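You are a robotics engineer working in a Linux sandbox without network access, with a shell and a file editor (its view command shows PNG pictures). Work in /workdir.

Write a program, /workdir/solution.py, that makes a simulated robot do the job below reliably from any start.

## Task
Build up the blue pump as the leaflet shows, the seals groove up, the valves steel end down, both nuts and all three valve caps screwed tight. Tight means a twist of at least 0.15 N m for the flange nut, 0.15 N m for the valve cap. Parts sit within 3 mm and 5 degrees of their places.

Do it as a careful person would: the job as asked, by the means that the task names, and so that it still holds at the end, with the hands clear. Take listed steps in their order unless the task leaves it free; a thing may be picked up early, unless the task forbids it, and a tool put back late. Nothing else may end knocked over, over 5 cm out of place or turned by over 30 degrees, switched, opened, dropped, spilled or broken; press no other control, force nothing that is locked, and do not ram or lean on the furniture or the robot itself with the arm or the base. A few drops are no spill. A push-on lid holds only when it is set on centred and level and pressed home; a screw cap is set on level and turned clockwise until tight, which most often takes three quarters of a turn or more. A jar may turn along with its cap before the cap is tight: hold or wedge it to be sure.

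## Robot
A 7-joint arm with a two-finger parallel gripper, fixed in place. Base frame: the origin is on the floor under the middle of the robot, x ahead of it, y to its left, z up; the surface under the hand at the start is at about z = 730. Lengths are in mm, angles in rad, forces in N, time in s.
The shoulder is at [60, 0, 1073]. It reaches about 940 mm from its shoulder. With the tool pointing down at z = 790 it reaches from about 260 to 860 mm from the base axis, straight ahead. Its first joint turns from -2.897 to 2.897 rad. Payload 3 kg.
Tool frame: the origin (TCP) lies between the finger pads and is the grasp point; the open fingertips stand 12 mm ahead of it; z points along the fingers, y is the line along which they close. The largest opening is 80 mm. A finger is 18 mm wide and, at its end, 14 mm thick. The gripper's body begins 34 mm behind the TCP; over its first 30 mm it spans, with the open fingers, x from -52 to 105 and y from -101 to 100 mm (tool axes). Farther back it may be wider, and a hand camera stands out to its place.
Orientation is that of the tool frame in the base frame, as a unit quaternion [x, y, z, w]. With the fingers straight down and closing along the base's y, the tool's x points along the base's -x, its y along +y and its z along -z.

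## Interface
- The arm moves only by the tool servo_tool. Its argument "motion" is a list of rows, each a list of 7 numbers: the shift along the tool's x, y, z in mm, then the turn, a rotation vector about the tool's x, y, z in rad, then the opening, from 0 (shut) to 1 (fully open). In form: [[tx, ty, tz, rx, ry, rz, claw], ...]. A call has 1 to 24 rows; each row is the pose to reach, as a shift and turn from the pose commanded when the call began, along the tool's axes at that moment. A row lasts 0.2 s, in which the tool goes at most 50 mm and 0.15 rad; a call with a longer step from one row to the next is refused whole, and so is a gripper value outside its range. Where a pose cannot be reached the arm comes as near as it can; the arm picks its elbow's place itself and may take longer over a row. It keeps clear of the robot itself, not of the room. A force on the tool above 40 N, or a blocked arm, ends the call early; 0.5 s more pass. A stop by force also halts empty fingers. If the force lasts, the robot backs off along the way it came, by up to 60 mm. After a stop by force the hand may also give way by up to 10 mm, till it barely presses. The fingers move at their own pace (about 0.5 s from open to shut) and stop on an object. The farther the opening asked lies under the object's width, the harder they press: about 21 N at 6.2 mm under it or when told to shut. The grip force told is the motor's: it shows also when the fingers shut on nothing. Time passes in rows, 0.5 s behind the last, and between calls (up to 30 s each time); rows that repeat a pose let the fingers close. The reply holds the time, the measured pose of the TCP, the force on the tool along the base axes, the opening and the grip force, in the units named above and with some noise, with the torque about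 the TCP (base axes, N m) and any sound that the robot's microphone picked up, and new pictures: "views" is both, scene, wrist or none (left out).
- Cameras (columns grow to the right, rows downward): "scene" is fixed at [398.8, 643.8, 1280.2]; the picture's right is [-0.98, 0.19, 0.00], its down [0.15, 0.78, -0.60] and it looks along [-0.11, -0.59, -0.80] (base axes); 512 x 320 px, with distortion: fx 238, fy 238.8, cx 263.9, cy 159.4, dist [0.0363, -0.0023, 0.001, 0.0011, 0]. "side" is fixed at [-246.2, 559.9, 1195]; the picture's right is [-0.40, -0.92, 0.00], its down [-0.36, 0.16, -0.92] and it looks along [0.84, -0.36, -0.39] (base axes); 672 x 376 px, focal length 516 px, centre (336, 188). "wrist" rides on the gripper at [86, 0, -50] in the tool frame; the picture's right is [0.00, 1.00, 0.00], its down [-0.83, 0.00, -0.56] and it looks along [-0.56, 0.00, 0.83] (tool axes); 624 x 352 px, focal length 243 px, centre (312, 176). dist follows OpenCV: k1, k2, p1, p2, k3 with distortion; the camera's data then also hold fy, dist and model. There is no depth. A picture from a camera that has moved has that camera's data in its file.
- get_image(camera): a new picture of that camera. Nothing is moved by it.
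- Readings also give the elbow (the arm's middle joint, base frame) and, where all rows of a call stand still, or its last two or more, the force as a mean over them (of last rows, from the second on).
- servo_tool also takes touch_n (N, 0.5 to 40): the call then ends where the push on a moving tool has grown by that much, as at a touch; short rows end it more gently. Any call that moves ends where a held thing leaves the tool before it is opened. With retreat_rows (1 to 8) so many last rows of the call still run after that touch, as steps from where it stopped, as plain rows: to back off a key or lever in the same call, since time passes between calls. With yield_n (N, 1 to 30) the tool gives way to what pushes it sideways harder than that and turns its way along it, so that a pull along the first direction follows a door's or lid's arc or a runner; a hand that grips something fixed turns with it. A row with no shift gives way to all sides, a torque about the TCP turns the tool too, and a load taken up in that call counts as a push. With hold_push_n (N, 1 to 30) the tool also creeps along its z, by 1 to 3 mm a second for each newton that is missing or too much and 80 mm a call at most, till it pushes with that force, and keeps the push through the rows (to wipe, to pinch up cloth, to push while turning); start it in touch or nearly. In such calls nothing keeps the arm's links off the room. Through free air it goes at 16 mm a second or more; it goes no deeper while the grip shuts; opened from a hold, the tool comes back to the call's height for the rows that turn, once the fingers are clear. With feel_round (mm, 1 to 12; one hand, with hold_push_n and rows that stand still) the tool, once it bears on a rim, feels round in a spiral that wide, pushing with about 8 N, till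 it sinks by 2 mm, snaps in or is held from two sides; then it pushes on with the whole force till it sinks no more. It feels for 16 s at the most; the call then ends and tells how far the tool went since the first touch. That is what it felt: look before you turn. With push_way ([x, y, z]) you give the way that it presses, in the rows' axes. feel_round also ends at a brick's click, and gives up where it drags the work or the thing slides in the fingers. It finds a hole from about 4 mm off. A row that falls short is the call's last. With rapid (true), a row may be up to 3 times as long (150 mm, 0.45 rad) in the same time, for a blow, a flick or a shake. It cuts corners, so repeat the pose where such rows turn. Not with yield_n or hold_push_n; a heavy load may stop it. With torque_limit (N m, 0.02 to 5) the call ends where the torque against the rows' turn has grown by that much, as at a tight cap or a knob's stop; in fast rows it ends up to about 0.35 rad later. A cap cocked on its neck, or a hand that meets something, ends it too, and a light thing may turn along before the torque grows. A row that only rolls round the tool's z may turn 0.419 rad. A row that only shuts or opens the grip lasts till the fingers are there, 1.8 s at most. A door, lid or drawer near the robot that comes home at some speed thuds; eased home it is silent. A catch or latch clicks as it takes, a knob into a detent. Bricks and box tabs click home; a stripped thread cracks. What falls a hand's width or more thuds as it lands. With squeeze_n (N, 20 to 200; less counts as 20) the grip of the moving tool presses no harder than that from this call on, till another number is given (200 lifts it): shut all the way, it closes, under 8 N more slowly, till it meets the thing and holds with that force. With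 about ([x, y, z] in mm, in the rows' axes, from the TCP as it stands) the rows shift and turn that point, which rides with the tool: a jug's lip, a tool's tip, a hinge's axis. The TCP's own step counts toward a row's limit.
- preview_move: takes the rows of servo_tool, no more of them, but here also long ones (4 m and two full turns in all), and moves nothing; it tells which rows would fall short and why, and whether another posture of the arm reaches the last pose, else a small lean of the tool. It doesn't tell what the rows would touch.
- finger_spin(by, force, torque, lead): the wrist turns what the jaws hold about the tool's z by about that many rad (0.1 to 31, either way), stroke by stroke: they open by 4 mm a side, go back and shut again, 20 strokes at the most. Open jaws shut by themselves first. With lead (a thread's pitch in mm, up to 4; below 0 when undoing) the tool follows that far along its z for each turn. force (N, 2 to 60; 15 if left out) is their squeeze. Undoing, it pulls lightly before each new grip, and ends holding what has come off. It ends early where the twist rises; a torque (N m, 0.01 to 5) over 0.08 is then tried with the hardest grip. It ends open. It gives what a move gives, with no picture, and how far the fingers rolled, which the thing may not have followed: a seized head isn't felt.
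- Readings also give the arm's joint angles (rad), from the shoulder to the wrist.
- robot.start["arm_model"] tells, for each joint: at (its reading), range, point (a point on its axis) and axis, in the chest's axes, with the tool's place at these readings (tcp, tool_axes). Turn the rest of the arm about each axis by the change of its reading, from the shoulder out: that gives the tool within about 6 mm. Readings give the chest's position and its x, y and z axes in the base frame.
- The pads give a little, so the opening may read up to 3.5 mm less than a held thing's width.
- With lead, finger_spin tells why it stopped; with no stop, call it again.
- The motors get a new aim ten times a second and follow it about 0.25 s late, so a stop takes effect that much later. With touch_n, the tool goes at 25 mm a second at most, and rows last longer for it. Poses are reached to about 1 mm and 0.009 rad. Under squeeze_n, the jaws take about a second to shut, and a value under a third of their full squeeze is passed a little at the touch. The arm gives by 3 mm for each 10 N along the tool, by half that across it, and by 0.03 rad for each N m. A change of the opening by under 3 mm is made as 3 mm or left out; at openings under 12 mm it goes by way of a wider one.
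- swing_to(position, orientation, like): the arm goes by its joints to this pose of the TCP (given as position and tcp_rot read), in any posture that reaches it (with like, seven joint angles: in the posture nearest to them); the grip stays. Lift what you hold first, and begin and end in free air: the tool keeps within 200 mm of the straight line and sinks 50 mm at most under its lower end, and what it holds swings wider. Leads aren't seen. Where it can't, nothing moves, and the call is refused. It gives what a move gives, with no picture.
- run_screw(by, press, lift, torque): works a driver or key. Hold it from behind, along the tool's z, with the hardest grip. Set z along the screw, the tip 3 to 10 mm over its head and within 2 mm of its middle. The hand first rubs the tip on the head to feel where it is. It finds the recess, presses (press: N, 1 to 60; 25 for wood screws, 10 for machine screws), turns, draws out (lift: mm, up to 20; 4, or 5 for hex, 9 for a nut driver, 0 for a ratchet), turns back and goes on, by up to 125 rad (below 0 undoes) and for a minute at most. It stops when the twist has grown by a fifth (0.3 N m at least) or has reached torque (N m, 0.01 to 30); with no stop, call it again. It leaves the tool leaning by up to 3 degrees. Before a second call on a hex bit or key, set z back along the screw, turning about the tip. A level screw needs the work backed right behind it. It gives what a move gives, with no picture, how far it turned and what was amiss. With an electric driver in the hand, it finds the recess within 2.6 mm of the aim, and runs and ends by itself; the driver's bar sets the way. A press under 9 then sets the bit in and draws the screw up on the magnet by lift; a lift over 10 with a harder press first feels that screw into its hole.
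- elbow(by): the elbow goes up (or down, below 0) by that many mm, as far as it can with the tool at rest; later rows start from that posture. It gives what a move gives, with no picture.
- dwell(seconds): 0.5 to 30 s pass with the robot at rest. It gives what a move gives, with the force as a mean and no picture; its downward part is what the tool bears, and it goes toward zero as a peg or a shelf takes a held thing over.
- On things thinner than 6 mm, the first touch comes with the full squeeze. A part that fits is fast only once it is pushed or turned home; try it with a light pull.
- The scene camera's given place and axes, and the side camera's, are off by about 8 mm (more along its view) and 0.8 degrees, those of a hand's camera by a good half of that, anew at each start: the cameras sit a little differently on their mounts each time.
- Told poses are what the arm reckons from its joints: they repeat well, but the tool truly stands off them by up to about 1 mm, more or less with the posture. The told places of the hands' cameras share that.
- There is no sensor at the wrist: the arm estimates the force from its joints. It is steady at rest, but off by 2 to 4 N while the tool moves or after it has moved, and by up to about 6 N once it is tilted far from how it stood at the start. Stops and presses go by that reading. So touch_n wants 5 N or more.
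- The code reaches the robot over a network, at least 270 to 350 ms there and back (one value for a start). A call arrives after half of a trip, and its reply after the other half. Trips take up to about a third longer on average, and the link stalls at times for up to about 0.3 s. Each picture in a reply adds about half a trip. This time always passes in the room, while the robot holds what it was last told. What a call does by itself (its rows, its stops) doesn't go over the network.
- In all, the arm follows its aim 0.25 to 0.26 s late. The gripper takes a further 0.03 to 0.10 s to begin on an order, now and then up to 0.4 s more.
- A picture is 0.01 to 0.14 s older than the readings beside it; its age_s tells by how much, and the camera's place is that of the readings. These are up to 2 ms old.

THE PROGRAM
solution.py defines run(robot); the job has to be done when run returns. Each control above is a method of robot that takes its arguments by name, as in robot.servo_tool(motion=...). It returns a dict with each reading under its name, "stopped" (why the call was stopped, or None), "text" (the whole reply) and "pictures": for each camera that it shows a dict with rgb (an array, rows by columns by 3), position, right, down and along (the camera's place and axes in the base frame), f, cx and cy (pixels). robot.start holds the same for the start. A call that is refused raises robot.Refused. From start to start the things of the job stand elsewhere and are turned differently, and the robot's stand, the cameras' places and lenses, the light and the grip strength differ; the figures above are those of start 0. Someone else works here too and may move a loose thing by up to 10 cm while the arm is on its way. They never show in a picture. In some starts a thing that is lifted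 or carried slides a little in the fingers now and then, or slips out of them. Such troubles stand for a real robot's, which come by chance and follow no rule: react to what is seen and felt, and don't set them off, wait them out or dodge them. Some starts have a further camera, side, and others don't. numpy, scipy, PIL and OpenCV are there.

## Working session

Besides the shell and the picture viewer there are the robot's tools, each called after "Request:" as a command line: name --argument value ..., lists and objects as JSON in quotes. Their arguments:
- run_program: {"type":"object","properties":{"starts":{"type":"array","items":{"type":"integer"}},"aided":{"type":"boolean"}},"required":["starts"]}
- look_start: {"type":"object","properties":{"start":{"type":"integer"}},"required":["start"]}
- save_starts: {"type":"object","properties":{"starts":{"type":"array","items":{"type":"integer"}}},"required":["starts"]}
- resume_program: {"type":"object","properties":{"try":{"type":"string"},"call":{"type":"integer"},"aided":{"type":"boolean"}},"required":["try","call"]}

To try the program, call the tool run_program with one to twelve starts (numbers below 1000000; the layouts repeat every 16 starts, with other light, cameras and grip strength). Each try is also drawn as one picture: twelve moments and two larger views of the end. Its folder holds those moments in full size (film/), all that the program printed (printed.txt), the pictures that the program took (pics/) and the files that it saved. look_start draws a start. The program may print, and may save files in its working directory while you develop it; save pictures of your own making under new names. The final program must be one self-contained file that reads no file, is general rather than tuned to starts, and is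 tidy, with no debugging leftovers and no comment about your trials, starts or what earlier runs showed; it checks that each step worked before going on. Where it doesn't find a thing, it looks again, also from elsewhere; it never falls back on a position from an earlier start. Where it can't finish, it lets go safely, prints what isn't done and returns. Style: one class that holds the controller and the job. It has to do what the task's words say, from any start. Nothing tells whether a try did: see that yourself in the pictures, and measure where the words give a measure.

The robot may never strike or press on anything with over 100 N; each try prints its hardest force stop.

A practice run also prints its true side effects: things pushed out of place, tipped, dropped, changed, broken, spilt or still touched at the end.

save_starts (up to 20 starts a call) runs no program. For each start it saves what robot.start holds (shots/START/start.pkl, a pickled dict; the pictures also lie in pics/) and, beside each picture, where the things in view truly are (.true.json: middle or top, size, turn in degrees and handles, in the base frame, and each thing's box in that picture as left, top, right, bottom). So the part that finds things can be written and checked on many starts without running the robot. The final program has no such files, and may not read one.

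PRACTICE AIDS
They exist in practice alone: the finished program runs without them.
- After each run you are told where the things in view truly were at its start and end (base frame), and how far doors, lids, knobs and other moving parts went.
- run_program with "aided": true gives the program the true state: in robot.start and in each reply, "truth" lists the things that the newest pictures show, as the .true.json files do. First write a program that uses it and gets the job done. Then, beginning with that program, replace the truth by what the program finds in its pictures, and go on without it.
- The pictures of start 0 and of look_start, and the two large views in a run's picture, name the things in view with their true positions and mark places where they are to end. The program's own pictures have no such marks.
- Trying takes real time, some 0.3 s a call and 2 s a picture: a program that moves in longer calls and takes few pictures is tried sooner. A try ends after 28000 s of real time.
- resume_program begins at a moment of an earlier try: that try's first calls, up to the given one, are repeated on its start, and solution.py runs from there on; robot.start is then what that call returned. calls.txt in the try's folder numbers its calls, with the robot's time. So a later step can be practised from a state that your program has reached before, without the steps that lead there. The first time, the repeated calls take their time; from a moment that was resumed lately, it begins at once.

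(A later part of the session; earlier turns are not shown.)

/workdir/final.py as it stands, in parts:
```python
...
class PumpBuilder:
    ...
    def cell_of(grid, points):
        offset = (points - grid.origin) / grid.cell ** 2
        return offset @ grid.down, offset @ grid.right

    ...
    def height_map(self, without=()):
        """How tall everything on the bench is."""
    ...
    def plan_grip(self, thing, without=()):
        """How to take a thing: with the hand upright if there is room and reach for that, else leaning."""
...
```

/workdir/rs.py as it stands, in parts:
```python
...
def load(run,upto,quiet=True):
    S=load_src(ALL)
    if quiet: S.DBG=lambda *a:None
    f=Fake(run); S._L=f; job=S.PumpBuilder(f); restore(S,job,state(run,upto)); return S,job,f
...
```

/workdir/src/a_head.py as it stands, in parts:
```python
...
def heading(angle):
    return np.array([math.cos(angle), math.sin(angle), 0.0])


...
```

Request:
run_program --starts '[140,141,142,143,144,145,146,147,148,149,150,151]'

```text
start 140: the program ran to its end; ended at 2254 s after 1018 calls; force stops 1, the hardest at 40 N; side effects: none; picture: runs/062_start140/film.png
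truly, at the start (base frame, mm): alloy pump head middle [360.0, 151.0, 755.0], turned -65.0 degrees; hollow dowel middle [294.0, 522.0, 736.0], turned 141.0 degrees; hollow dowel middle [215.0, 401.0, 736.0], turned -180.0 degrees; seal retainer middle [329.0, 342.0, 735.0], turned 34.0 degrees; cup seal middle [282.0, 312.0, 734.0], turned -100.0 degrees; cage valve middle [486.0, 72.0, 742.0], turned -56.0 degrees; seal retainer middle [268.0, 422.0, 735.0], turned 169.0 degrees; cup seal middle [366.0, 551.0, 734.0], turned 82.0 degrees; cage valve middle [529.0, 142.0, 742.0], turned -6.0 degrees; seal retainer middle [423.0, 233.0, 735.0], turned 141.0 degrees; cup seal middle [513.0, 381.0, 734.0], turned 53.0 degrees; cage valve middle [662.0, 300.0, 742.0], turned -29.0 degrees; flange nut middle [589.0, 372.0, 737.0], turned 178.0 degrees; flange nut middle [763.0, 170.0, 737.0], turned 101.0 degrees; valve cap middle [609.0, -4.0, 739.0], turned -133.0 degrees; valve cap middle [591.0, 55.0, 739.0], turned -32.0 degrees
truly, at the end (base frame, mm): alloy pump head middle [470.0, 300.0, 818.0], turned -45.0 degrees; hollow dowel middle [535.0, 235.0, 800.0], turned 143.0 degrees; hollow dowel middle [405.0, 365.0, 800.0], turned 150.0 degrees; seal retainer middle [470.0, 301.0, 799.0], turned 125.0 degrees; cup seal middle [471.0, 300.0, 808.0], turned -18.0 degrees; cage valve middle [506.0, 265.0, 839.0], turned 22.0 degrees; seal retainer middle [506.0, 265.0, 799.0], turned -166.0 degrees; cup seal middle [506.0, 265.0, 808.0], turned 110.0 degrees; cage valve middle [470.0, 301.0, 839.0], turned 75.0 degrees; seal retainer middle [435.0, 336.0, 799.0], turned -131.0 degrees; cup seal middle [435.0, 336.0, 808.0], turned -33.0 degrees; cage valve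 middle [435.0, 336.0, 839.0], turned 54.0 degrees; flange nut middle [405.0, 366.0, 850.0], turned -56.0 degrees; flange nut middle [535.0, 235.0, 850.0], turned -59.0 degrees; valve cap middle [435.0, 336.0, 848.0], turned 134.0 degrees; valve cap middle [505.0, 265.0, 848.0], turned 135.0 degrees

start 141: the program ran to its end; ended at 1904 s after 847 calls; force stops 0; side effects: none; picture: runs/062_start141/film.png
truly, at the start (base frame, mm): alloy pump head middle [326.0, 271.0, 755.0], turned -42.0 degrees; hollow dowel middle [544.0, 312.0, 736.0], turned 15.0 degrees; hollow dowel middle [318.0, 363.0, 736.0], turned -180.0 degrees; seal retainer middle [157.0, 407.0, 735.0], turned -63.0 degrees; cup seal middle [54.0, 439.0, 734.0], turned -47.0 degrees; cage valve middle [502.0, 150.0, 742.0], turned -15.0 degrees; seal retainer middle [319.0, 675.0, 735.0], turned 178.0 degrees; cup seal middle [288.0, 623.0, 734.0], turned 138.0 degrees; cage valve middle [490.0, 223.0, 742.0], turned -20.0 degrees; seal retainer middle [258.0, 471.0, 735.0], turned 151.0 degrees; cup seal middle [412.0, 578.0, 734.0], turned 106.0 degrees; cage valve middle [551.0, 233.0, 742.0], turned -4.0 degrees; flange nut middle [538.0, 99.0, 737.0], turned 40.0 degrees; flange nut middle [598.0, 369.0, 737.0], turned -28.0 degrees; valve cap middle [347.0, 149.0, 739.0], turned -122.0 degrees; valve cap middle [587.0, 199.0, 739.0], turned 43.0 degrees
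truly, at the end (base frame, mm): alloy pump head middle [400.0, 371.0, 818.0], turned -45.0 degrees; hollow dowel middle [334.0, 436.0, 800.0], turned -80.0 degrees; seal retainer middle [435.0, 336.0, 799.0], turned -48.0 degrees; cup seal middle [399.0, 371.0, 808.0], turned -44.0 degrees; cage valve middle [435.0, 335.0, 839.0], turned 55.0 degrees; seal retainer middle [399.0, 371.0, 799.0], turned -102.0 degrees; cup seal middle [435.0, 336.0, 808.0], turned 157.0 degrees; cage valve middle [400.0, 371.0, 839.0], turned 41.0 degrees; seal retainer middle [364.0, 406.0, 799.0], turned -73.0 degrees; cup seal middle [364.0, 406.0, 808.0], turned 176.0 degrees; cage valve middle [364.0, 406.0, 839.0], turned 26.0 degrees; flange nut middle [334.0, 436.0, 850.0], turned -180.0 degrees; flange nut middle [465.0, 306.0, 850.0], turned 0.0 degrees; valve cap middle [435.0, 335.0, 848.0], turned -44.0 degrees; valve cap middle [400.0, 371.0, 848.0], turned -164.0 degrees; valve cap middle [364.0, 406.0, 848.0], turned -105.0 degrees

start 142: the program ran to its end; ended at 2189 s after 986 calls; force stops 0; side effects: none; picture: runs/062_start142/film.png
truly, at the start (base frame, mm): alloy pump head middle [445.0, 205.0, 755.0], turned -45.0 degrees; hollow dowel middle [603.0, 374.0, 736.0], turned 62.0 degrees; hollow dowel middle [334.0, 477.0, 736.0], turned -135.0 degrees; seal retainer middle [361.0, 381.0, 735.0], turned -48.0 degrees; cup seal middle [248.0, 301.0, 734.0], turned 125.0 degrees; cage valve middle [638.0, 18.0, 742.0], turned -45.0 degrees; seal retainer middle [348.0, 216.0, 735.0], turned -31.0 degrees; cup seal middle [476.0, 459.0, 734.0], turned 159.0 degrees; cage valve middle [702.0, 145.0, 742.0], turned 29.0 degrees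; seal retainer middle [224.0, 388.0, 735.0], turned -3.0 degrees; cup seal middle [651.0, 345.0, 734.0], turned -39.0 degrees; cage valve middle [677.0, 217.0, 742.0], turned -44.0 degrees; flange nut middle [776.0, 186.0, 737.0], turned -93.0 degrees; flange nut middle [869.0, 238.0, 737.0], turned 32.0 degrees; valve cap middle [425.0, 118.0, 739.0], turned 58.0 degrees; valve cap middle [643.0, 189.0, 739.0], turned 108.0 degrees
truly, at the end (base frame, mm): alloy pump head middle [542.0, 301.0, 818.0], turned -45.0 degrees; hollow dowel middle [476.0, 366.0, 800.0], turned -13.0 degrees; hollow dowel middle [606.0, 236.0, 800.0], turned -109.0 degrees; seal retainer middle [541.0, 300.0, 799.0], turned -37.0 degrees; cup seal middle [577.0, 265.0, 808.0], turned 165.0 degrees; cage valve middle [541.0, 301.0, 839.0], turned 100.0 degrees; seal retainer middle [506.0, 336.0, 799.0], turned 59.0 degrees; cup seal middle [541.0, 301.0, 808.0], turned 164.0 degrees; cage valve middle [577.0, 265.0, 839.0], turned 85.0 degrees; seal retainer middle [576.0, 265.0, 799.0], turned 22.0 degrees; cup seal middle [506.0, 336.0, 808.0], turned -113.0 degrees; flange nut middle [476.0, 366.0, 850.0], turned -117.0 degrees; valve cap middle [577.0, 265.0, 848.0], turned 135.0 degrees; valve cap middle [506.0, 336.0, 848.0], turned -166.0 degrees; valve cap middle [542.0, 301.0, 848.0], turned -45.0 degrees; leaflet middle [737.0, 542.0, 863.0], turned -44.0 degrees

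start 143: the program ran to its end; ended at 1300 s after 828 calls; force stops 0; side effects: none; picture: runs/062_start143/film.png
truly, at the start (base frame, mm): alloy pump head middle [421.0, 313.0, 755.0], turned 130.0 degrees; hollow dowel middle [514.0, 299.0, 736.0], turned -142.0 degrees; hollow dowel middle [529.0, 511.0, 736.0], turned 84.0 degrees; seal retainer middle [393.0, 664.0, 735.0], turned 101.0 degrees; cup seal middle [326.0, 445.0, 734.0], turned 34.0 degrees; cage valve middle [580.0, 170.0, 742.0], turned -64.0 degrees; seal retainer middle [581.0, 460.0, 735.0], turned -118.0 degrees; cup seal middle [308.0, 334.0, 734.0], turned -60.0 degrees; cage valve middle [605.0, 202.0, 742.0], turned -13.0 degrees; seal retainer middle [423.0, 517.0, 735.0], turned -89.0 degrees; cup seal middle [271.0, 482.0, 734.0], turned -174.0 degrees; cage valve middle [554.0, 224.0, 742.0], turned 36.0 degrees; flange nut middle [472.0, 564.0, 737.0], turned 138.0 degrees; flange nut middle [727.0, 223.0, 737.0], turned 66.0 degrees; valve cap middle [419.0, 205.0, 739.0], turned -23.0 degrees; valve cap middle [507.0, 189.0, 739.0], turned -76.0 degrees
truly, at the end (base frame, mm): alloy pump head middle [399.0, 327.0, 755.0], turned 135.0 degrees; hollow dowel middle [476.0, 436.0, 800.0], turned -49.0 degrees; hollow dowel middle [606.0, 306.0, 800.0], turned -175.0 degrees; seal retainer middle [541.0, 371.0, 799.0], turned 112.0 degrees; cup seal middle [576.0, 336.0, 808.0], turned 68.0 degrees; cage valve middle [580.0, 170.0, 742.0], turned -64.0 degrees; seal retainer middle [506.0, 407.0, 799.0], turned -36.0 degrees; cup seal middle [541.0, 371.0, 808.0], turned 32.0 degrees; cage valve middle [605.0, 202.0, 742.0], turned -13.0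 degrees; seal retainer middle [576.0, 336.0, 799.0], turned -34.0 degrees; cup seal middle [241.0, 529.0, 734.0], turned -180.0 degrees; cage valve middle [554.0, 224.0, 742.0], turned 36.0 degrees; flange nut middle [472.0, 564.0, 737.0], turned 138.0 degrees; flange nut middle [727.0, 223.0, 737.0], turned 66.0 degrees; valve cap middle [419.0, 205.0, 739.0], turned -23.0 degrees; valve cap middle [507.0, 189.0, 739.0], turned -76.0 degrees
Stopped, since no seal could be picked up. Not fitted: 1 x seal, 1 x head, 2 x nut, 3 x valve, 3 x cap.

start 144: the program ran to its end; ended at 2019 s after 899 calls; force stops 0; side effects: none; picture: runs/062_start144/film.png
truly, at the start (base frame, mm): alloy pump head middle [457.0, 164.0, 755.0], turned -46.0 degrees; hollow dowel middle [700.0, 425.0, 736.0], turned 68.0 degrees; hollow dowel middle [496.0, 572.0, 736.0], turned 25.0 degrees; seal retainer middle [376.0, 527.0, 735.0], turned 139.0 degrees; cup seal middle [410.0, 332.0, 734.0], turned 84.0 degrees; cage valve middle [583.0, 69.0, 742.0], turned 85.0 degrees; seal retainer middle [649.0, 455.0, 735.0], turned -154.0 degrees; cup seal middle [449.0, 431.0, 734.0], turned -127.0 degrees; cage valve middle [576.0, 180.0, 742.0], turned -40.0 degrees; seal retainer middle [467.0, 278.0, 735.0], turned -30.0 degrees; cup seal middle [534.0, 522.0, 734.0], turned -101.0 degrees; cage valve middle [717.0, 342.0, 742.0], turned 15.0 degrees; flange nut middle [750.0, 303.0, 737.0], turned 44.0 degrees; flange nut middle [771.0, 248.0, 737.0], turned -51.0 degrees; valve cap middle [613.0, 14.0, 739.0], turned 90.0 degrees; valve cap middle [689.0, 112.0, 739.0], turned -22.0 degrees
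truly, at the end (base frame, mm): alloy pump head middle [577.0, 336.0, 818.0], turned -45.0 degrees; hollow dowel middle [512.0, 401.0, 800.0], turned 133.0 degrees; hollow dowel middle [642.0, 271.0, 800.0], turned 84.0 degrees; seal retainer middle [576.0, 336.0, 799.0], turned 154.0 degrees; cup seal middle [612.0, 301.0, 808.0], turned 167.0 degrees; seal retainer middle [541.0, 371.0, 799.0], turned -100.0 degrees; cup seal middle [541.0, 371.0, 808.0], turned -116.0 degrees; cage valve middle [612.0, 300.0, 839.0], turned 31.0 degrees; seal retainer middle [612.0, 301.0, 799.0], turned 40.0 degrees; cup seal middle [576.0, 336.0, 808.0], turned -19.0 degrees; cage valve middle [541.0, 372.0, 839.0], turned -25.0 degrees; flange nut middle [511.0, 401.0, 850.0], turned 2.0 degrees; flange nut middle [641.0, 271.0, 850.0], turned -59.0 degrees; valve cap middle [577.0, 336.0, 848.0], turned 135.0 degrees; valve cap middle [612.0, 300.0, 848.0], turned 75.0 degrees; valve cap middle [541.0, 371.0, 848.0], turned -44.0 degrees

start 145: the program ran to its end; ended at 1904 s after 858 calls; force stops 0; side effects: none; picture: runs/062_start145/film.png
truly, at the start (base frame, mm): alloy pump head middle [484.0, -130.0, 755.0], turned 79.0 degrees; hollow dowel middle [572.0, 179.0, 736.0], turned 87.0 degrees; hollow dowel middle [471.0, 6.0, 736.0], turned -151.0 degrees; seal retainer middle [492.0, 94.0, 735.0], turned -165.0 degrees; cup seal middle [397.0, -13.0, 734.0], turned -1.0 degrees; cage valve middle [637.0, -318.0, 742.0], turned -132.0 degrees; seal retainer middle [400.0, 221.0, 735.0], turned -44.0 degrees; cup seal middle [713.0, 252.0, 734.0], turned 155.0 degrees; cage valve middle [661.0, -228.0, 742.0], turned -175.0 degrees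; seal retainer middle [685.0, 79.0, 735.0], turned 40.0 degrees; cup seal middle [618.0, 194.0, 734.0], turned 13.0 degrees; cage valve middle [706.0, -166.0, 742.0], turned -68.0 degrees; flange nut middle [775.0, -242.0, 737.0], turned -50.0 degrees; flange nut middle [705.0, -10.0, 737.0], turned -148.0 degrees; valve cap middle [609.0, -255.0, 739.0], turned -133.0 degrees; valve cap middle [700.0, -62.0, 739.0], turned -178.0 degrees
truly, at the end (base frame, mm): alloy pump head middle [595.0, -71.0, 818.0], turned -90.0 degrees; hollow dowel middle [595.0, -162.0, 800.0], turned 137.0 degrees; hollow dowel middle [595.0, 22.0, 800.0], turned -25.0 degrees; seal retainer middle [595.0, -20.0, 799.0], turned -165.0 degrees; cup seal middle [595.0, -70.0, 808.0], turned 87.0 degrees; cage valve middle [596.0, -120.0, 839.0], turned -77.0 degrees; seal retainer middle [595.0, -120.0, 799.0], turned -35.0 degrees; cup seal middle [595.0, -20.0, 808.0], turned 90.0 degrees; seal retainer middle [595.0, -70.0, 799.0], turned 55.0 degrees; cup seal middle [595.0, -120.0, 808.0], turned 37.0 degrees; cage valve middle [595.0, -21.0, 839.0], turned -2.0 degrees; flange nut middle [595.0, -162.0, 850.0], turned 18.0 degrees; flange nut middle [595.0, 22.0, 850.0], turned -105.0 degrees; valve cap middle [595.0, -121.0, 848.0], turned -90.0 degrees; valve cap middle [595.0, -71.0, 848.0], turned -149.0 degrees; valve cap middle [595.0, -21.0, 848.0], turned 91.0 degrees

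start 146: the program ran to its end; ended at 2703 s after 1304 calls; force stops 0; side effects: none; picture: runs/062_start146/film.png
truly, at the start (base frame, mm): alloy pump head middle [336.0, -422.0, 755.0], turned 62.0 degrees; hollow dowel middle [620.0, -505.0, 736.0], turned 34.0 degrees; hollow dowel middle [441.0, -273.0, 736.0], turned -43.0 degrees; seal retainer middle [444.0, -600.0, 735.0], turned -122.0 degrees; cup seal middle [475.0, -147.0, 734.0], turned 62.0 degrees; cage valve middle [239.0, -390.0, 742.0], turned -163.0 degrees; seal retainer middle [723.0, -527.0, 735.0], turned -122.0 degrees; cup seal middle [559.0, -478.0, 734.0], turned 42.0 degrees; cage valve middle [233.0, -630.0, 742.0], turned -140.0 degrees; seal retainer middle [496.0, -523.0, 735.0], turned 70.0 degrees; cup seal middle [582.0, -411.0, 734.0], turned -46.0 degrees; cage valve middle [327.0, -689.0, 742.0], turned -80.0 degrees; flange nut middle [517.0, -592.0, 737.0], turned -62.0 degrees; flange nut middle [142.0, -692.0, 737.0], turned 78.0 degrees; valve cap middle [305.0, -328.0, 739.0], turned 5.0 degrees; valve cap middle [235.0, -717.0, 739.0], turned 170.0 degrees
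truly, at the end (base frame, mm): alloy pump head middle [407.0, -506.0, 818.0], turned 45.0 degrees; hollow dowel middle [472.0, -441.0, 800.0], turned 123.0 degrees; hollow dowel middle [341.0, -570.0, 800.0], turned -7.0 degrees; cup seal middle [371.0, -541.0, 808.0], turned 80.0 degrees; cage valve middle [372.0, -541.0, 839.0], turned -100.0 degrees; seal retainer middle [407.0, -506.0, 799.0], turned 67.0 degrees; cup seal middle [442.0, -470.0, 808.0], turned 134.0 degrees; cage valve middle [407.0, -506.0, 839.0], turned -71.0 degrees; seal retainer middle [442.0, -470.0, 799.0], turned 50.0 degrees; cup seal middle [407.0, -506.0, 808.0], turned -51.0 degrees; flange nut middle [472.0, -441.0, 850.0], turned -13.0 degrees; flange nut middle [342.0, -571.0, 850.0], turned -92.0 degrees; valve cap middle [442.0, -470.0, 848.0], turned 44.0 degrees; valve cap middle [371.0, -541.0, 848.0], turned -14.0 degrees; valve cap middle [407.0, -506.0, 848.0], turned -74.0 degrees; leaflet middle [538.0, -768.0, 863.0], turned -131.0 degrees

start 147: the program ran to its end; ended at 2003 s after 865 calls; force stops 0; side effects: none; picture: runs/062_start147/film.png
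truly, at the start (base frame, mm): alloy pump head middle [390.0, 189.0, 755.0], turned 149.0 degrees; hollow dowel middle [621.0, 352.0, 736.0], turned -18.0 degrees; hollow dowel middle [565.0, 392.0, 736.0], turned -132.0 degrees; seal retainer middle [292.0, 361.0, 735.0], turned 112.0 degrees; cup seal middle [218.0, 385.0, 734.0], turned -40.0 degrees; cage valve middle [579.0, 123.0, 742.0], turned -60.0 degrees; seal retainer middle [534.0, 460.0, 735.0], turned 120.0 degrees; cup seal middle [388.0, 434.0, 734.0], turned 52.0 degrees; cage valve middle [560.0, 166.0, 742.0], turned -34.0 degrees; seal retainer middle [421.0, 498.0, 735.0], turned -174.0 degrees; cup seal middle [432.0, 617.0, 734.0], turned 57.0 degrees; cage valve middle [671.0, 277.0, 742.0], turned -24.0 degrees; flange nut middle [762.0, 246.0, 737.0], turned 129.0 degrees; flange nut middle [606.0, 435.0, 737.0], turned -133.0 degrees; valve cap middle [479.0, 65.0, 739.0], turned -70.0 degrees; valve cap middle [499.0, 217.0, 739.0], turned -134.0 degrees
truly, at the end (base frame, mm): alloy pump head middle [506.0, 336.0, 818.0], turned 135.0 degrees; seal retainer middle [541.0, 300.0, 799.0], turned 131.0 degrees; cup seal middle [541.0, 300.0, 808.0], turned -21.0 degrees; cage valve middle [506.0, 336.0, 839.0], turned 15.0 degrees; seal retainer middle [471.0, 371.0, 799.0], turned 45.0 degrees; cup seal middle [470.0, 371.0, 808.0], turned 81.0 degrees; cage valve middle [541.0, 300.0, 839.0], turned 21.0 degrees; seal retainer middle [506.0, 336.0, 799.0], turned -104.0 degrees; cup seal middle [506.0, 336.0, 808.0], turned 105.0 degrees; flange nut middle [571.0, 271.0, 850.0], turned 179.0 degrees; flange nut middle [441.0, 401.0, 850.0], turned -16.0 degrees; valve cap middle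 [541.0, 300.0, 848.0], turned 15.0 degrees; valve cap middle [506.0, 336.0, 848.0], turned -45.0 degrees; valve cap middle [471.0, 371.0, 848.0], turned 74.0 degrees; leaflet middle [697.0, 582.0, 863.0], turned -51.0 degrees; brass jet middle [289.0, 573.0, 740.0], turned -22.0 degrees

start 148: the program ran to its end; ended at 1973 s after 856 calls; force stops 6, the hardest at 51 N; side effects: none; picture: runs/062_start148/film.png
truly, at the start (base frame, mm): alloy pump head middle [396.0, 318.0, 755.0], turned 122.0 degrees; hollow dowel middle [252.0, 416.0, 736.0], turned 127.0 degrees; hollow dowel middle [330.0, 658.0, 736.0], turned 168.0 degrees; seal retainer middle [179.0, 390.0, 735.0], turned -42.0 degrees; cup seal middle [326.0, 243.0, 734.0], turned 125.0 degrees; cage valve middle [487.0, 69.0, 742.0], turned -158.0 degrees; seal retainer middle [480.0, 544.0, 735.0], turned 160.0 degrees; cup seal middle [512.0, 480.0, 734.0], turned -98.0 degrees; cage valve middle [442.0, 143.0, 742.0], turned -130.0 degrees; seal retainer middle [333.0, 521.0, 735.0], turned 14.0 degrees; cup seal middle [388.0, 601.0, 734.0], turned -88.0 degrees; cage valve middle [633.0, 290.0, 742.0], turned -38.0 degrees; flange nut middle [769.0, 303.0, 737.0], turned -59.0 degrees; flange nut middle [705.0, 285.0, 737.0], turned 131.0 degrees; valve cap middle [386.0, 194.0, 739.0], turned -123.0 degrees; valve cap middle [558.0, 53.0, 739.0], turned 10.0 degrees
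truly, at the end (base frame, mm): alloy pump head middle [471.0, 371.0, 818.0], turned 135.0 degrees; hollow dowel middle [536.0, 306.0, 800.0], turned 147.0 degrees; hollow dowel middle [405.0, 436.0, 800.0], turned 178.0 degrees; seal retainer middle [506.0, 336.0, 799.0], turned -27.0 degrees; cup seal middle [470.0, 371.0, 808.0], turned -156.0 degrees; cage valve middle [506.0, 336.0, 839.0], turned -78.0 degrees; seal retainer middle [435.0, 407.0, 799.0], turned -95.0 degrees; cup seal middle [435.0, 406.0, 808.0], turned 158.0 degrees; cage valve middle [471.0, 371.0, 839.0], turned -59.0 degrees; seal retainer middle [470.0, 371.0, 799.0], turned 54.0 degrees; cup seal middle [506.0, 336.0, 808.0], turned -52.0 degrees; flange nut middle [405.0, 436.0, 850.0], turned 1.0 degrees; flange nut middle [535.0, 306.0, 850.0], turned 166.0 degrees; valve cap middle [506.0, 336.0, 848.0], turned -46.0 degrees; valve cap middle [471.0, 371.0, 848.0], turned -164.0 degrees; valve cap middle [435.0, 406.0, 848.0], turned 15.0 degrees

start 149: the program ran to its end; ended at 1986 s after 930 calls; force stops 0; side effects: none; picture: runs/062_start149/film.png
truly, at the start (base frame, mm): alloy pump head middle [490.0, -95.0, 755.0], turned -75.0 degrees; hollow dowel middle [468.0, 138.0, 736.0], turned -140.0 degrees; hollow dowel middle [404.0, -21.0, 736.0], turned -105.0 degrees; seal retainer middle [702.0, -211.0, 735.0], turned 141.0 degrees; cup seal middle [417.0, 94.0, 734.0], turned 138.0 degrees; cage valve middle [516.0, -381.0, 742.0], turned -74.0 degrees; seal retainer middle [397.0, 34.0, 735.0], turned -119.0 degrees; cup seal middle [678.0, -88.0, 734.0], turned 15.0 degrees; cage valve middle [582.0, -378.0, 742.0], turned -93.0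 degrees; seal retainer middle [557.0, 105.0, 735.0], turned -111.0 degrees; cup seal middle [649.0, -7.0, 734.0], turned -89.0 degrees; cage valve middle [533.0, -344.0, 742.0], turned 151.0 degrees; flange nut middle [682.0, -286.0, 737.0], turned -27.0 degrees; flange nut middle [697.0, -382.0, 737.0], turned 79.0 degrees; valve cap middle [416.0, -366.0, 739.0], turned 51.0 degrees; valve cap middle [639.0, -386.0, 739.0], turned -73.0 degrees
truly, at the end (base frame, mm): alloy pump head middle [596.0, -170.0, 818.0], turned -90.0 degrees; hollow dowel middle [595.0, -78.0, 800.0], turned -154.0 degrees; hollow dowel middle [595.0, -262.0, 800.0], turned 15.0 degrees; seal retainer middle [595.0, -120.0, 799.0], turned 71.0 degrees; cup seal middle [595.0, -220.0, 808.0], turned -175.0 degrees; cage valve middle [595.0, -220.0, 839.0], turned -23.0 degrees; seal retainer middle [595.0, -170.0, 799.0], turned -133.0 degrees; cup seal middle [595.0, -120.0, 808.0], turned -39.0 degrees; cage valve middle [596.0, -120.0, 839.0], turned -35.0 degrees; seal retainer middle [595.0, -220.0, 799.0], turned -99.0 degrees; cup seal middle [595.0, -170.0, 808.0], turned -90.0 degrees; cage valve middle [595.0, -170.0, 839.0], turned -128.0 degrees; flange nut middle [595.0, -78.0, 850.0], turned -106.0 degrees; flange nut middle [595.0, -262.0, 850.0], turned 135.0 degrees; valve cap middle [596.0, -220.0, 848.0], turned 151.0 degrees; valve cap middle [596.0, -170.0, 848.0], turned -31.0 degrees

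start 150: the program ran to its end; ended at 1832 s after 816 calls; force stops 0; side effects: none; picture: runs/062_start150/film.png
truly, at the start (base frame, mm): alloy pump head middle [430.0, -301.0, 755.0], turned -137.0 degrees; hollow dowel middle [672.0, -353.0, 736.0], turned 158.0 degrees; hollow dowel middle [611.0, -365.0, 736.0], turned 168.0 degrees; seal retainer middle [380.0, -243.0, 735.0], turned 56.0 degrees; cup seal middle [579.0, -279.0, 734.0], turned 130.0 degrees; cage valve middle [288.0, -395.0, 742.0], turned -103.0 degrees; seal retainer middle [169.0, -440.0, 735.0], turned 126.0 degrees; cup seal middle [593.0, -513.0, 734.0], turned -82.0 degrees; cage valve middle [297.0, -628.0, 742.0], turned -118.0 degrees; seal retainer middle [532.0, -559.0, 735.0], turned -113.0 degrees; cup seal middle [720.0, -455.0, 734.0], turned 108.0 degrees; cage valve middle [431.0, -646.0, 742.0], turned -75.0 degrees; flange nut middle [235.0, -601.0, 737.0], turned -84.0 degrees; flange nut middle [331.0, -692.0, 737.0], turned 110.0 degrees; valve cap middle [295.0, -477.0, 739.0], turned -98.0 degrees; valve cap middle [195.0, -553.0, 739.0], turned -134.0 degrees
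truly, at the end (base frame, mm): alloy pump head middle [442.0, -471.0, 818.0], turned -135.0 degrees; hollow dowel middle [377.0, -535.0, 800.0], turned -172.0 degrees; hollow dowel middle [507.0, -406.0, 800.0], turned -131.0 degrees; seal retainer middle [442.0, -470.0, 799.0], turned 146.0 degrees; cup seal middle [407.0, -506.0, 808.0], turned 158.0 degrees; cage valve middle [406.0, -506.0, 839.0], turned -43.0 degrees; seal retainer middle [407.0, -506.0, 799.0], turned -159.0 degrees; cup seal middle [442.0, -470.0, 808.0], turned 39.0 degrees; cage valve middle [477.0, -436.0, 839.0], turned -67.0 degrees; seal retainer middle [477.0, -435.0, 799.0], turned -43.0 degrees; cup seal middle [477.0, -435.0, 808.0], turned -144.0 degrees; cage valve middle [442.0, -470.0, 839.0], turned -10.0 degrees; flange nut middle [377.0, -535.0, 850.0], turned -29.0 degrees; flange nut middle [507.0, -405.0, 850.0], turned 92.0 degrees; valve cap middle [406.0, -506.0, 848.0], turned -14.0 degrees; valve cap middle [442.0, -471.0, 848.0], turned -75.0 degrees

start 151: the program ran to its end; ended at 1877 s after 835 calls; force stops 0; side effects: none; picture: runs/062_start151/film.png
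truly, at the start (base frame, mm): alloy pump head middle [366.0, -81.0, 755.0], turned -101.0 degrees; hollow dowel middle [657.0, -182.0, 736.0], turned -29.0 degrees; hollow dowel middle [479.0, 179.0, 736.0], turned 80.0 degrees; seal retainer middle [368.0, 172.0, 735.0], turned -3.0 degrees; cup seal middle [429.0, 161.0, 734.0], turned -139.0 degrees; cage valve middle [339.0, -262.0, 742.0], turned 15.0 degrees; seal retainer middle [312.0, 165.0, 735.0], turned 145.0 degrees; cup seal middle [594.0, -133.0, 734.0], turned -108.0 degrees; cage valve middle [490.0, -262.0, 742.0], turned 50.0 degrees; seal retainer middle [505.0, 103.0, 735.0], turned 130.0 degrees; cup seal middle [597.0, 229.0, 734.0], turned 106.0 degrees; cage valve middle [579.0, -84.0, 742.0], turned 38.0 degrees; flange nut middle [539.0, -340.0, 737.0], turned 16.0 degrees; flange nut middle [651.0, -126.0, 737.0], turned -61.0 degrees; valve cap middle [284.0, -113.0, 739.0], turned -77.0 degrees; valve cap middle [391.0, -308.0, 739.0], turned -57.0 degrees
truly, at the end (base frame, mm): alloy pump head middle [495.0, -70.0, 818.0], turned -90.0 degrees; hollow dowel middle [495.0, -162.0, 800.0], turned 116.0 degrees; seal retainer middle [495.0, -120.0, 799.0], turned 52.0 degrees; cup seal middle [495.0, -120.0, 808.0], turned -123.0 degrees; cage valve middle [496.0, -120.0, 839.0], turned 105.0 degrees; seal retainer middle [495.0, -70.0, 799.0], turned 155.0 degrees; cup seal middle [495.0, -20.0, 808.0], turned -173.0 degrees; cage valve middle [496.0, -71.0, 839.0], turned 95.0 degrees; seal retainer middle [495.0, -20.0, 799.0], turned -80.0 degrees; cup seal middle [495.0, -70.0, 808.0], turned 116.0 degrees; cage valve middle [496.0, -20.0, 839.0], turned -22.0 degrees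; flange nut middle [495.0, 22.0, 850.0], turned -164.0 degrees; flange nut middle [495.0, -162.0, 850.0], turned 14.0 degrees; valve cap middle [496.0, -20.0, 848.0], turned 30.0 degrees; valve cap middle [495.0, -120.0, 848.0], turned 31.0 degrees; valve cap middle [495.0, -70.0, 848.0], turned 29.0 degrees
```

```bash
cd /workdir; for r in runs/062_*; do echo "== $r"; grep -E "FAILED|MISSED|REFUSED" $r/out.txt; grep '!!' $r/out.txt | grep -v ' 2[2-6]\.[0-9] stopped.*left the tool' | cut -c1-150; done
```

```text
== runs/062_start140
  !! 373 [505.2, 265.2, 823.5] 20.7 stopped in row 3: the force on the tool passed its limit at 40 N (the 
== runs/062_start141
== runs/062_start142
FAILED head 0.0 307
  !! 877 [455.9, 215.7, 764.7] 0.0 stopped in row 3: the held thing left the tool; the commanded pose is 
== runs/062_start143
FAILED retainer -50.0 221
FAILED retainer 50.0 373
  !! 206 [422.0, 515.8, 843.2] 0.0 stopped in row 4: the held thing left the tool; the commanded pose is 
  !! 357 [394.6, 494.8, 860.0] 0.0 stopped in row 4: the held thing left the tool; the commanded pose is 
== runs/062_start144
== runs/062_start145
== runs/062_start146
FAILED retainer -50.0 144
FAILED cap -50.0 945
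  !! 124 [444.0, -599.3, 812.5] 0.0 stopped in row 2: the held thing left the tool; the commanded pose is 
  !! 520 [141.8, -691.6, 878.4] 0.0 stopped in row 5: the held thing left the tool; the commanded pose is 
  !! 935 [305.1, -327.6, 787.1] 0.0 stopped in row 1: the held thing left the tool; the commanded pose is 
== runs/062_start147
== runs/062_start148
  !! 222 [505.6, 336.1, 823.2] 20.3 stopped in row 4: the force on the tool passed its limit at 40 N (the 
  !! 290 [434.7, 406.5, 832.1] 17.6 stopped in row 2: the force on the tool passed its limit at 51 N (the 
  !! 291 [434.7, 406.4, 832.2] 17.6 stopped in row 2: the force on the tool passed its limit at 40 N (the 
  !! 292 [434.7, 406.4, 832.2] 17.6 stopped in row 2: the force on the tool passed its limit at 43 N (the 
  !! 293 [434.7, 406.4, 832.3] 17.6 stopped in row 2: the force on the tool passed its limit at 40 N (the 
  !! 294 [433.9, 402.6, 834.6] 0.0 the force on the tool passed its limit at 40 N (the readings are from 
== runs/062_start149
== runs/062_start150
  !! 210 [578.8, -279.6, 743.3] 21.1 stopped in row 2: the held thing left the tool; the commanded pose is 
== runs/062_start151
```

```bash
cd /workdir && grep -n -v "merits\|lower\|carry" runs/062_start143/out.txt | tail -90 | cut -c1-330
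```

```text
148:   travel [ 0.38 -0.04  0.4 ]  [ 0.23  0.24  0.43  2.18 -0.14  0.75 -0.04]
151:head [398.17 326.71 730.     0.     0.     0.79] [0.87, 0.87, 0.29, 0.33, 0.31, 0.32, 0.31, 0.29, 0.43, 0.35]
152:things sea(271,482) sea(325,444) sea(308,334) val(604,202) val(580,169) val(553,224) nut(471,563) cap(505,189) cap(687,322) nut(725,222) cap(419,204)1.6 hea(398,327) unk(394,495) str(325,608)1.5 unk(270,556)1.4 unk(935,357)1.4 unk(538,761)1.4
153:   travel [ 0.1  -0.17  0.5 ]  [ 0.85  0.64  0.12  2.01 -0.15  0.5   1.86]
154:   travel [ 0.8   0.03 -0.2 ]  [ 0.72  0.65  0.25  2.   -0.3   0.53  0.8 ]
155:   travel [ 0.   -0.17  0.2 ]  [ 0.53  0.7   0.43  1.99 -0.53  0.57 -0.62]
156:   travel [-0.9  -0.67 -1.  ]  [ 0.31  0.8   0.66  1.96 -0.79  0.67 -2.04]
157:inspect 416 [394.2  495.47] 4 ('retainer', 0.0, array([395.45, 494.32]), np.float64(0.0), np.float64(0.73)) None
158:pick 416 retainer [395.45 494.32] yaw 1.75 [0. 0. 0.] 11.5
159:   travel [-0.35 -0.02 -0.3 ]  [ 0.52  0.65  0.45  2.   -0.48  0.59 -0.46]
160:  refind retainer [-0.46  0.24] str 0.82 share 0.81 None est [394.99 494.56]
161:  down [-0.49  0.74  0.4 ] 
162:  shut [0.01 0.04 0.3 ] 31.1 29.7 
163:  inhand shut w 31.1 f 29.7
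165:   travel [-0.58  0.35 -0.5 ]  [ 0.18  0.55  0.58  2.   -0.45  0.72 -1.32]
166:  inhand hover w 31.1 f 30.0
168:  seen 0.61
169:pick 437 seal [270.64 481.97] yaw 1.92 [0. 0. 0.] 12
170:   travel [ 0.06 -0.07 -0.7 ]  [ 0.59  0.53  0.51  2.26 -0.56  0.48 -0.37]
171:  refind seal [-1.46 -0.11] str 0.11 share 0.06 None est [269.19 481.87]
172:   travel [-0.62 -0.44 -1.3 ]  [ 0.21  0.24  0.44  2.19 -0.15  0.74 -0.04]
175:head [398.11 326.72 730.     0.     0.     0.79] [0.86, 0.87, 0.28, 0.29, 0.32, 0.31, 0.32, 0.28, 0.42, 0.37]
176:things sea(325,444) sea(308,334) val(604,202) val(580,169) val(553,224) nut(471,563) cap(505,189) cap(687,322) nut(725,222) cap(419,204)1.6 hea(398,327) unk(241,529) str(272,555)1.5 str(325,608)1.5
177:   travel [ 0.1  -0.48 -0.4 ]  [0.71 0.56 0.47 2.17 0.12 0.49 1.4 ]
178:   travel [-0.9   0.82  0.5 ]  [ 0.67  0.39  0.56  2.18 -0.34  0.66  0.69]
179:   travel [-0.8   0.22 -0.1 ]  [ 0.55  0.64  0.66  2.13 -0.7   0.59 -0.64]
180:   travel [-0.3   0.22 -0.6 ]  [ 0.21  0.65  1.06  2.14 -0.81  0.83 -2.15]
181:inspect 485 [240.6  528.58] 4 ('seal', 0.0, array([240.46, 527.99]), np.float64(0.0), np.float64(0.82)) None
182:pick 485 seal [325.15 444.1 ] yaw 1.83 [0. 0. 0.] 11.5
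183:straighten 485 [ 0.21  0.65  1.06  2.14 -0.81  0.83 -2.15]
184:   -> [ 0.6   0.07  0.06  2.32  0.    0.75 -0.79] [467.7 315.  950.2]  39.1
185:   travel [-0.35 -0.1  -0.6 ]  [ 0.86  0.44  0.15  2.32 -0.18  0.39 -0.67]
186:  refind seal [ 0.1  -0.51] str 0.73 share 0.9 None est [325.25 443.59]
187:  down [ 0.05 -0.09  0.  ] 
188:  shut [ 0.15 -0.09  0.1 ] 26.5 1.4 
189:  inhand shut w 26.5 f 1.4
191:   travel [-0.13  0.23 -0.2 ]  [ 0.4   0.5   0.19  1.97 -0.14  0.68 -1.69]
192:  inhand hover w 26.5 f 1.3
197:  press -2.2
198:pick 524 seal [307.93 334.31] yaw 0.79 [0. 0. 0.] 10
199:   travel [ 0.17 -0.61 -0.6 ]  [ 0.71  0.27  0.18  2.65 -0.21  0.23  0.3 ]
200:  refind seal [ 0.39 -1.05] str 0.75 share 0.88 None est [308.33 333.26]
201:  down [ 0.07 -0.16  0.4 ] 
202:  shut [ 0.07 -0.06  0.6 ] 26.5 1.3 
203:  inhand shut w 26.5 f 1.3
205:   travel [0.59 0.14 1.5 ]  [ 0.21  0.52  0.46  2.   -0.34  0.7  -1.47]
206:  inhand hover w 26.2 f 1.1
211:  press -1.4
212:draw [398.11 326.72 730.  ] 0.79 None
213:   travel [0.38 1.06 0.4 ]  [ 0.34  0.23  0.31  2.18 -0.1   0.75 -0.06]
216:head [398.15 326.62 730.     0.     0.     0.79] [0.88, 0.87, 0.28, 0.26, 0.25, 0.28, 0.29, 0.29, 0.46, 0.39]
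217:things val(604,202) val(580,169) val(553,224) nut(471,563) cap(505,189) cap(687,322) nut(725,222) cap(419,204)1.6 sea(240,528) hea(398,327) str(325,608)1.5 str(272,555)1.5 unk(635,304)1.4
218:draw [398.15 326.62 730.  ] 0.79 None
219:   travel [-0.22 -0.14 -0.4 ]  [ 0.31  0.23  0.34  2.19 -0.12  0.74 -0.05]
222:head [398.15 326.76 730.     0.     0.     0.79] [0.87, 0.87, 0.33, 0.29, 0.33, 0.3, 0.35, 0.39, 0.42, 0.35]
223:things val(604,202) val(580,169) val(553,224) nut(471,563) cap(505,189) cap(687,322) nut(725,222) cap(419,204)1.6 sea(240,528) hea(398,327) str(325,608)1.5 unk(345,396)1.4 unk(270,556)1.4 unk(536,759)1.4
224:draw [398.15 326.76 730.  ] 0.79 None
225:   travel [ 0.88 -1.74  0.3 ]  [ 0.27  0.23  0.37  2.18 -0.12  0.75 -0.07]
228:head [398.14 326.66 730.     0.     0.     0.79] [0.85, 0.85, 0.31, 0.33, 0.3, 0.29, 0.29, 0.32, 0.43, 0.36]
229:things val(604,202) val(580,169) val(553,224) nut(471,563) cap(505,189) cap(687,322) nut(725,222) cap(419,204)1.6 sea(240,528) hea(398,327) str(272,555)1.5 str(325,608)1.5
230:draw [398.14 326.66 730.  ] 0.79 None
231:   travel [0.98 0.16 0.1 ]  [ 0.21  0.24  0.44  2.18 -0.15  0.75 -0.04]
234:head [398.07 326.76 730.     0.     0.     0.79] [0.87, 0.88, 0.29, 0.27, 0.28, 0.28, 0.27, 0.28, 0.45, 0.39]
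235:things val(604,202) val(580,169) val(553,224) nut(471,563) cap(505,189) cap(687,322) nut(725,222) cap(419,204)1.6 sea(240,528) hea(398,327) str(325,608)1.5 str(272,555)1.5 unk(635,304)1.4
236:draw [398.07 326.76 730.  ] 0.79 None
237:   travel [ 0.88 -1.64  0.1 ]  [ 0.18  0.24  0.47  2.19 -0.15  0.74 -0.04]
240:head [398.16 326.71 730.     0.     0.     0.79] [0.88, 0.88, 0.31, 0.28, 0.36, 0.29, 0.34, 0.33, 0.44, 0.36]
241:things val(604,202) val(580,169) val(553,224) nut(471,563) cap(505,189) cap(687,322) nut(725,222) cap(419,204)1.6 sea(240,528) hea(398,327) str(325,608)1.5 unk(347,392)1.4 unk(345,393)1.4 unk(349,392)1.4 unk(348,393)1.4 unk(347,395)1.4 unk(345,396)1.4 unk(351,393)1.4 unk(349,395)1.4 unk(270,556)1.4 unk(538,758)1.4
242:draw [398.16 326.71 730.  ] 0.79 None
243:   travel [ 0.08  0.26 -1.1 ]  [ 0.12  0.26  0.54  2.18 -0.2   0.74  0.01]
246:head [398.   326.77 730.     0.     0.     0.79] [0.87, 0.87, 0.31, 0.34, 0.32, 0.32, 0.27, 0.33, 0.45, 0.39]
247:things val(604,202) val(580,169) val(553,224) nut(471,563) cap(505,189) cap(687,322) nut(725,222) cap(419,204)1.6 sea(240,528) hea(398,327) str(272,555)1.5 str(325,608)1.5
248:draw [398.   326.77 730.  ] 0.79 None
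249:   travel [-0.22  0.66 -0.2 ]  [ 0.05  0.26  0.6   2.18 -0.23  0.76  0.03]
252:head [397.99 326.61 730.     0.     0.     0.79] [0.88, 0.87, 0.32, 0.26, 0.27, 0.27, 0.32, 0.29, 0.43, 0.37]
253:things val(604,202) val(580,169) val(553,224) nut(471,563) cap(505,189) cap(687,322) nut(725,222) cap(419,204)1.6 sea(240,528) hea(398,327) str(325,608)1.5 str(271,555)1.5 unk(635,304)1.4
254:draw [397.99 326.61 730.  ] 0.79 None
255:   travel [-0.32  1.26 -0.7 ]  [ 0.    0.27  0.66  2.19 -0.25  0.74  0.04]
258:head [398.05 326.77 730.     0.     0.     0.79] [0.88, 0.87, 0.3, 0.34, 0.3, 0.29, 0.26, 0.32, 0.42, 0.37]
259:things val(604,202) val(580,169) val(553,224) nut(471,563) cap(505,189) cap(687,322) nut(725,222) cap(419,204)1.6 sea(240,528) hea(398,327) str(325,608)1.5 unk(477,259)1.4 unk(347,392)1.4 unk(345,393)1.4 unk(349,392)1.4 unk(348,393)1.4 unk(347,395)1.4 unk(345,396)1.4 unk(351,393)1.4 unk(349,395)1.4 unk(270,556)1.4 unk(935,35
260:draw [398.05 326.77 730.  ] 0.79 None
261:   travel [ 0.48 -0.74 -0.3 ]  [-0.09  0.29  0.75  2.18 -0.29  0.76  0.06]
264:head [398.01 326.71 730.     0.     0.     0.79] [0.86, 0.87, 0.29, 0.33, 0.32, 0.33, 0.31, 0.29, 0.45, 0.35]
265:things val(604,202) val(580,169) val(553,224) nut(471,563) cap(505,189) cap(687,322) nut(725,222) cap(419,204)1.6 sea(240,528) hea(398,327) str(272,555)1.5 str(325,608)1.5
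266:draw [398.01 326.71 730.  ] 0.79 None
267:   travel [ 0.38 -0.04  0.3 ]  [-0.18  0.32  0.84  2.17 -0.36  0.78  0.11]
270:head [397.95 326.68 730.     0.     0.     0.79] [0.85, 0.85, 0.28, 0.28, 0.26, 0.26, 0.28, 0.28, 0.43, 0.37]
271:things val(604,202) val(580,169) val(553,224) nut(471,563) cap(505,189) cap(687,322) nut(725,222) cap(419,204)1.6 sea(240,528) hea(398,327) str(325,608)1.5 str(272,555)1.4 unk(635,304)1.4
272:draw [397.95 326.68 730.  ] 0.79 None
273:wall 1477.59 cpu 52.0
```

View /workdir/runs/062_start143/film.png

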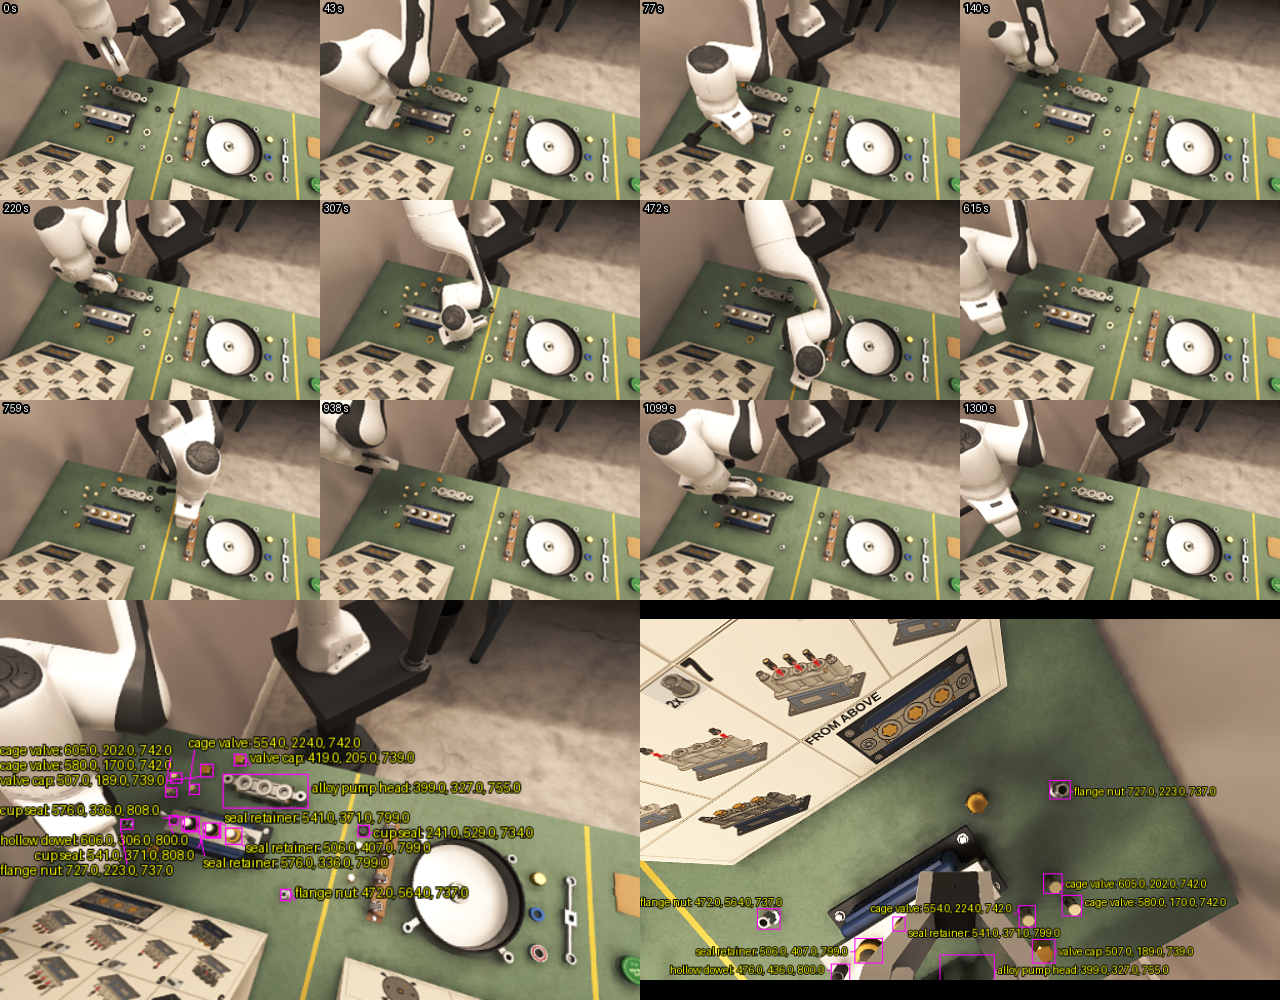

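```bash
cd /workdir && ls runs/062_start143/pics | sed -n '1,400p' | awk 'NR%20==1' | head -30; cat > t52.py <<'E'
from rs import *
import math,time
S,job,f=load('runs/062_start143',600)
seal=[t for t in job.things if t.kind.name=='seal'][0]
print(seal.place,(seal.place-job.pump)@S.heading(job.back),(seal.place-job.pump)@S.heading(job.back+math.pi/2))
print(job.plan_grip(seal))
H=job.height_map()
im=cv2.applyColorMap(np.uint8(np.clip(H*2,0,255)),cv2.COLORMAP_TURBO)
r,c=job.cell_of(job.bench,seal.place); cv2.circle(im,(int(c),int(r)),9,(255,255,255),1)
im=cv2.resize(im[::-1,::-1],None,fx=1.5,fy=1.5,interpolation=cv2.INTER_NEAREST)
W=[x for x in f.shots if x[0]=='wrist' and 470<=x[5]<=485]
print([x[5] for x in W])
ims=[cv2.imread(x[1]) for x in W[-4:]]
G=np.vstack([np.hstack(ims[:2]),np.hstack(ims[2:])])
out=np.zeros((G.shape[0]+im.shape[0],G.shape[1],3),np.uint8); out[:G.shape[0]]=G; out[G.shape[0]:,:im.shape[1]]=im
cv2.imwrite('v/t52.png',out)
E
python3 t52.py
```

```text
000_scene.json
018_wrist.json
045_wrist.json
071_wrist.json
256_wrist.json
281_wrist.json
356_wrist.json
433_wrist.json
464_wrist.json
509_wrist.json
542_wrist.json
633_wrist.json
657_wrist.json
680_wrist.json
703_wrist.json
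727_wrist.json
748_wrist.json
772_wrist.json
796_wrist.json
818_wrist.json
[240.46 527.99 730.  ] -100.93853591939458 323.3210283598138
None
[472, 476, 480, 484]
```

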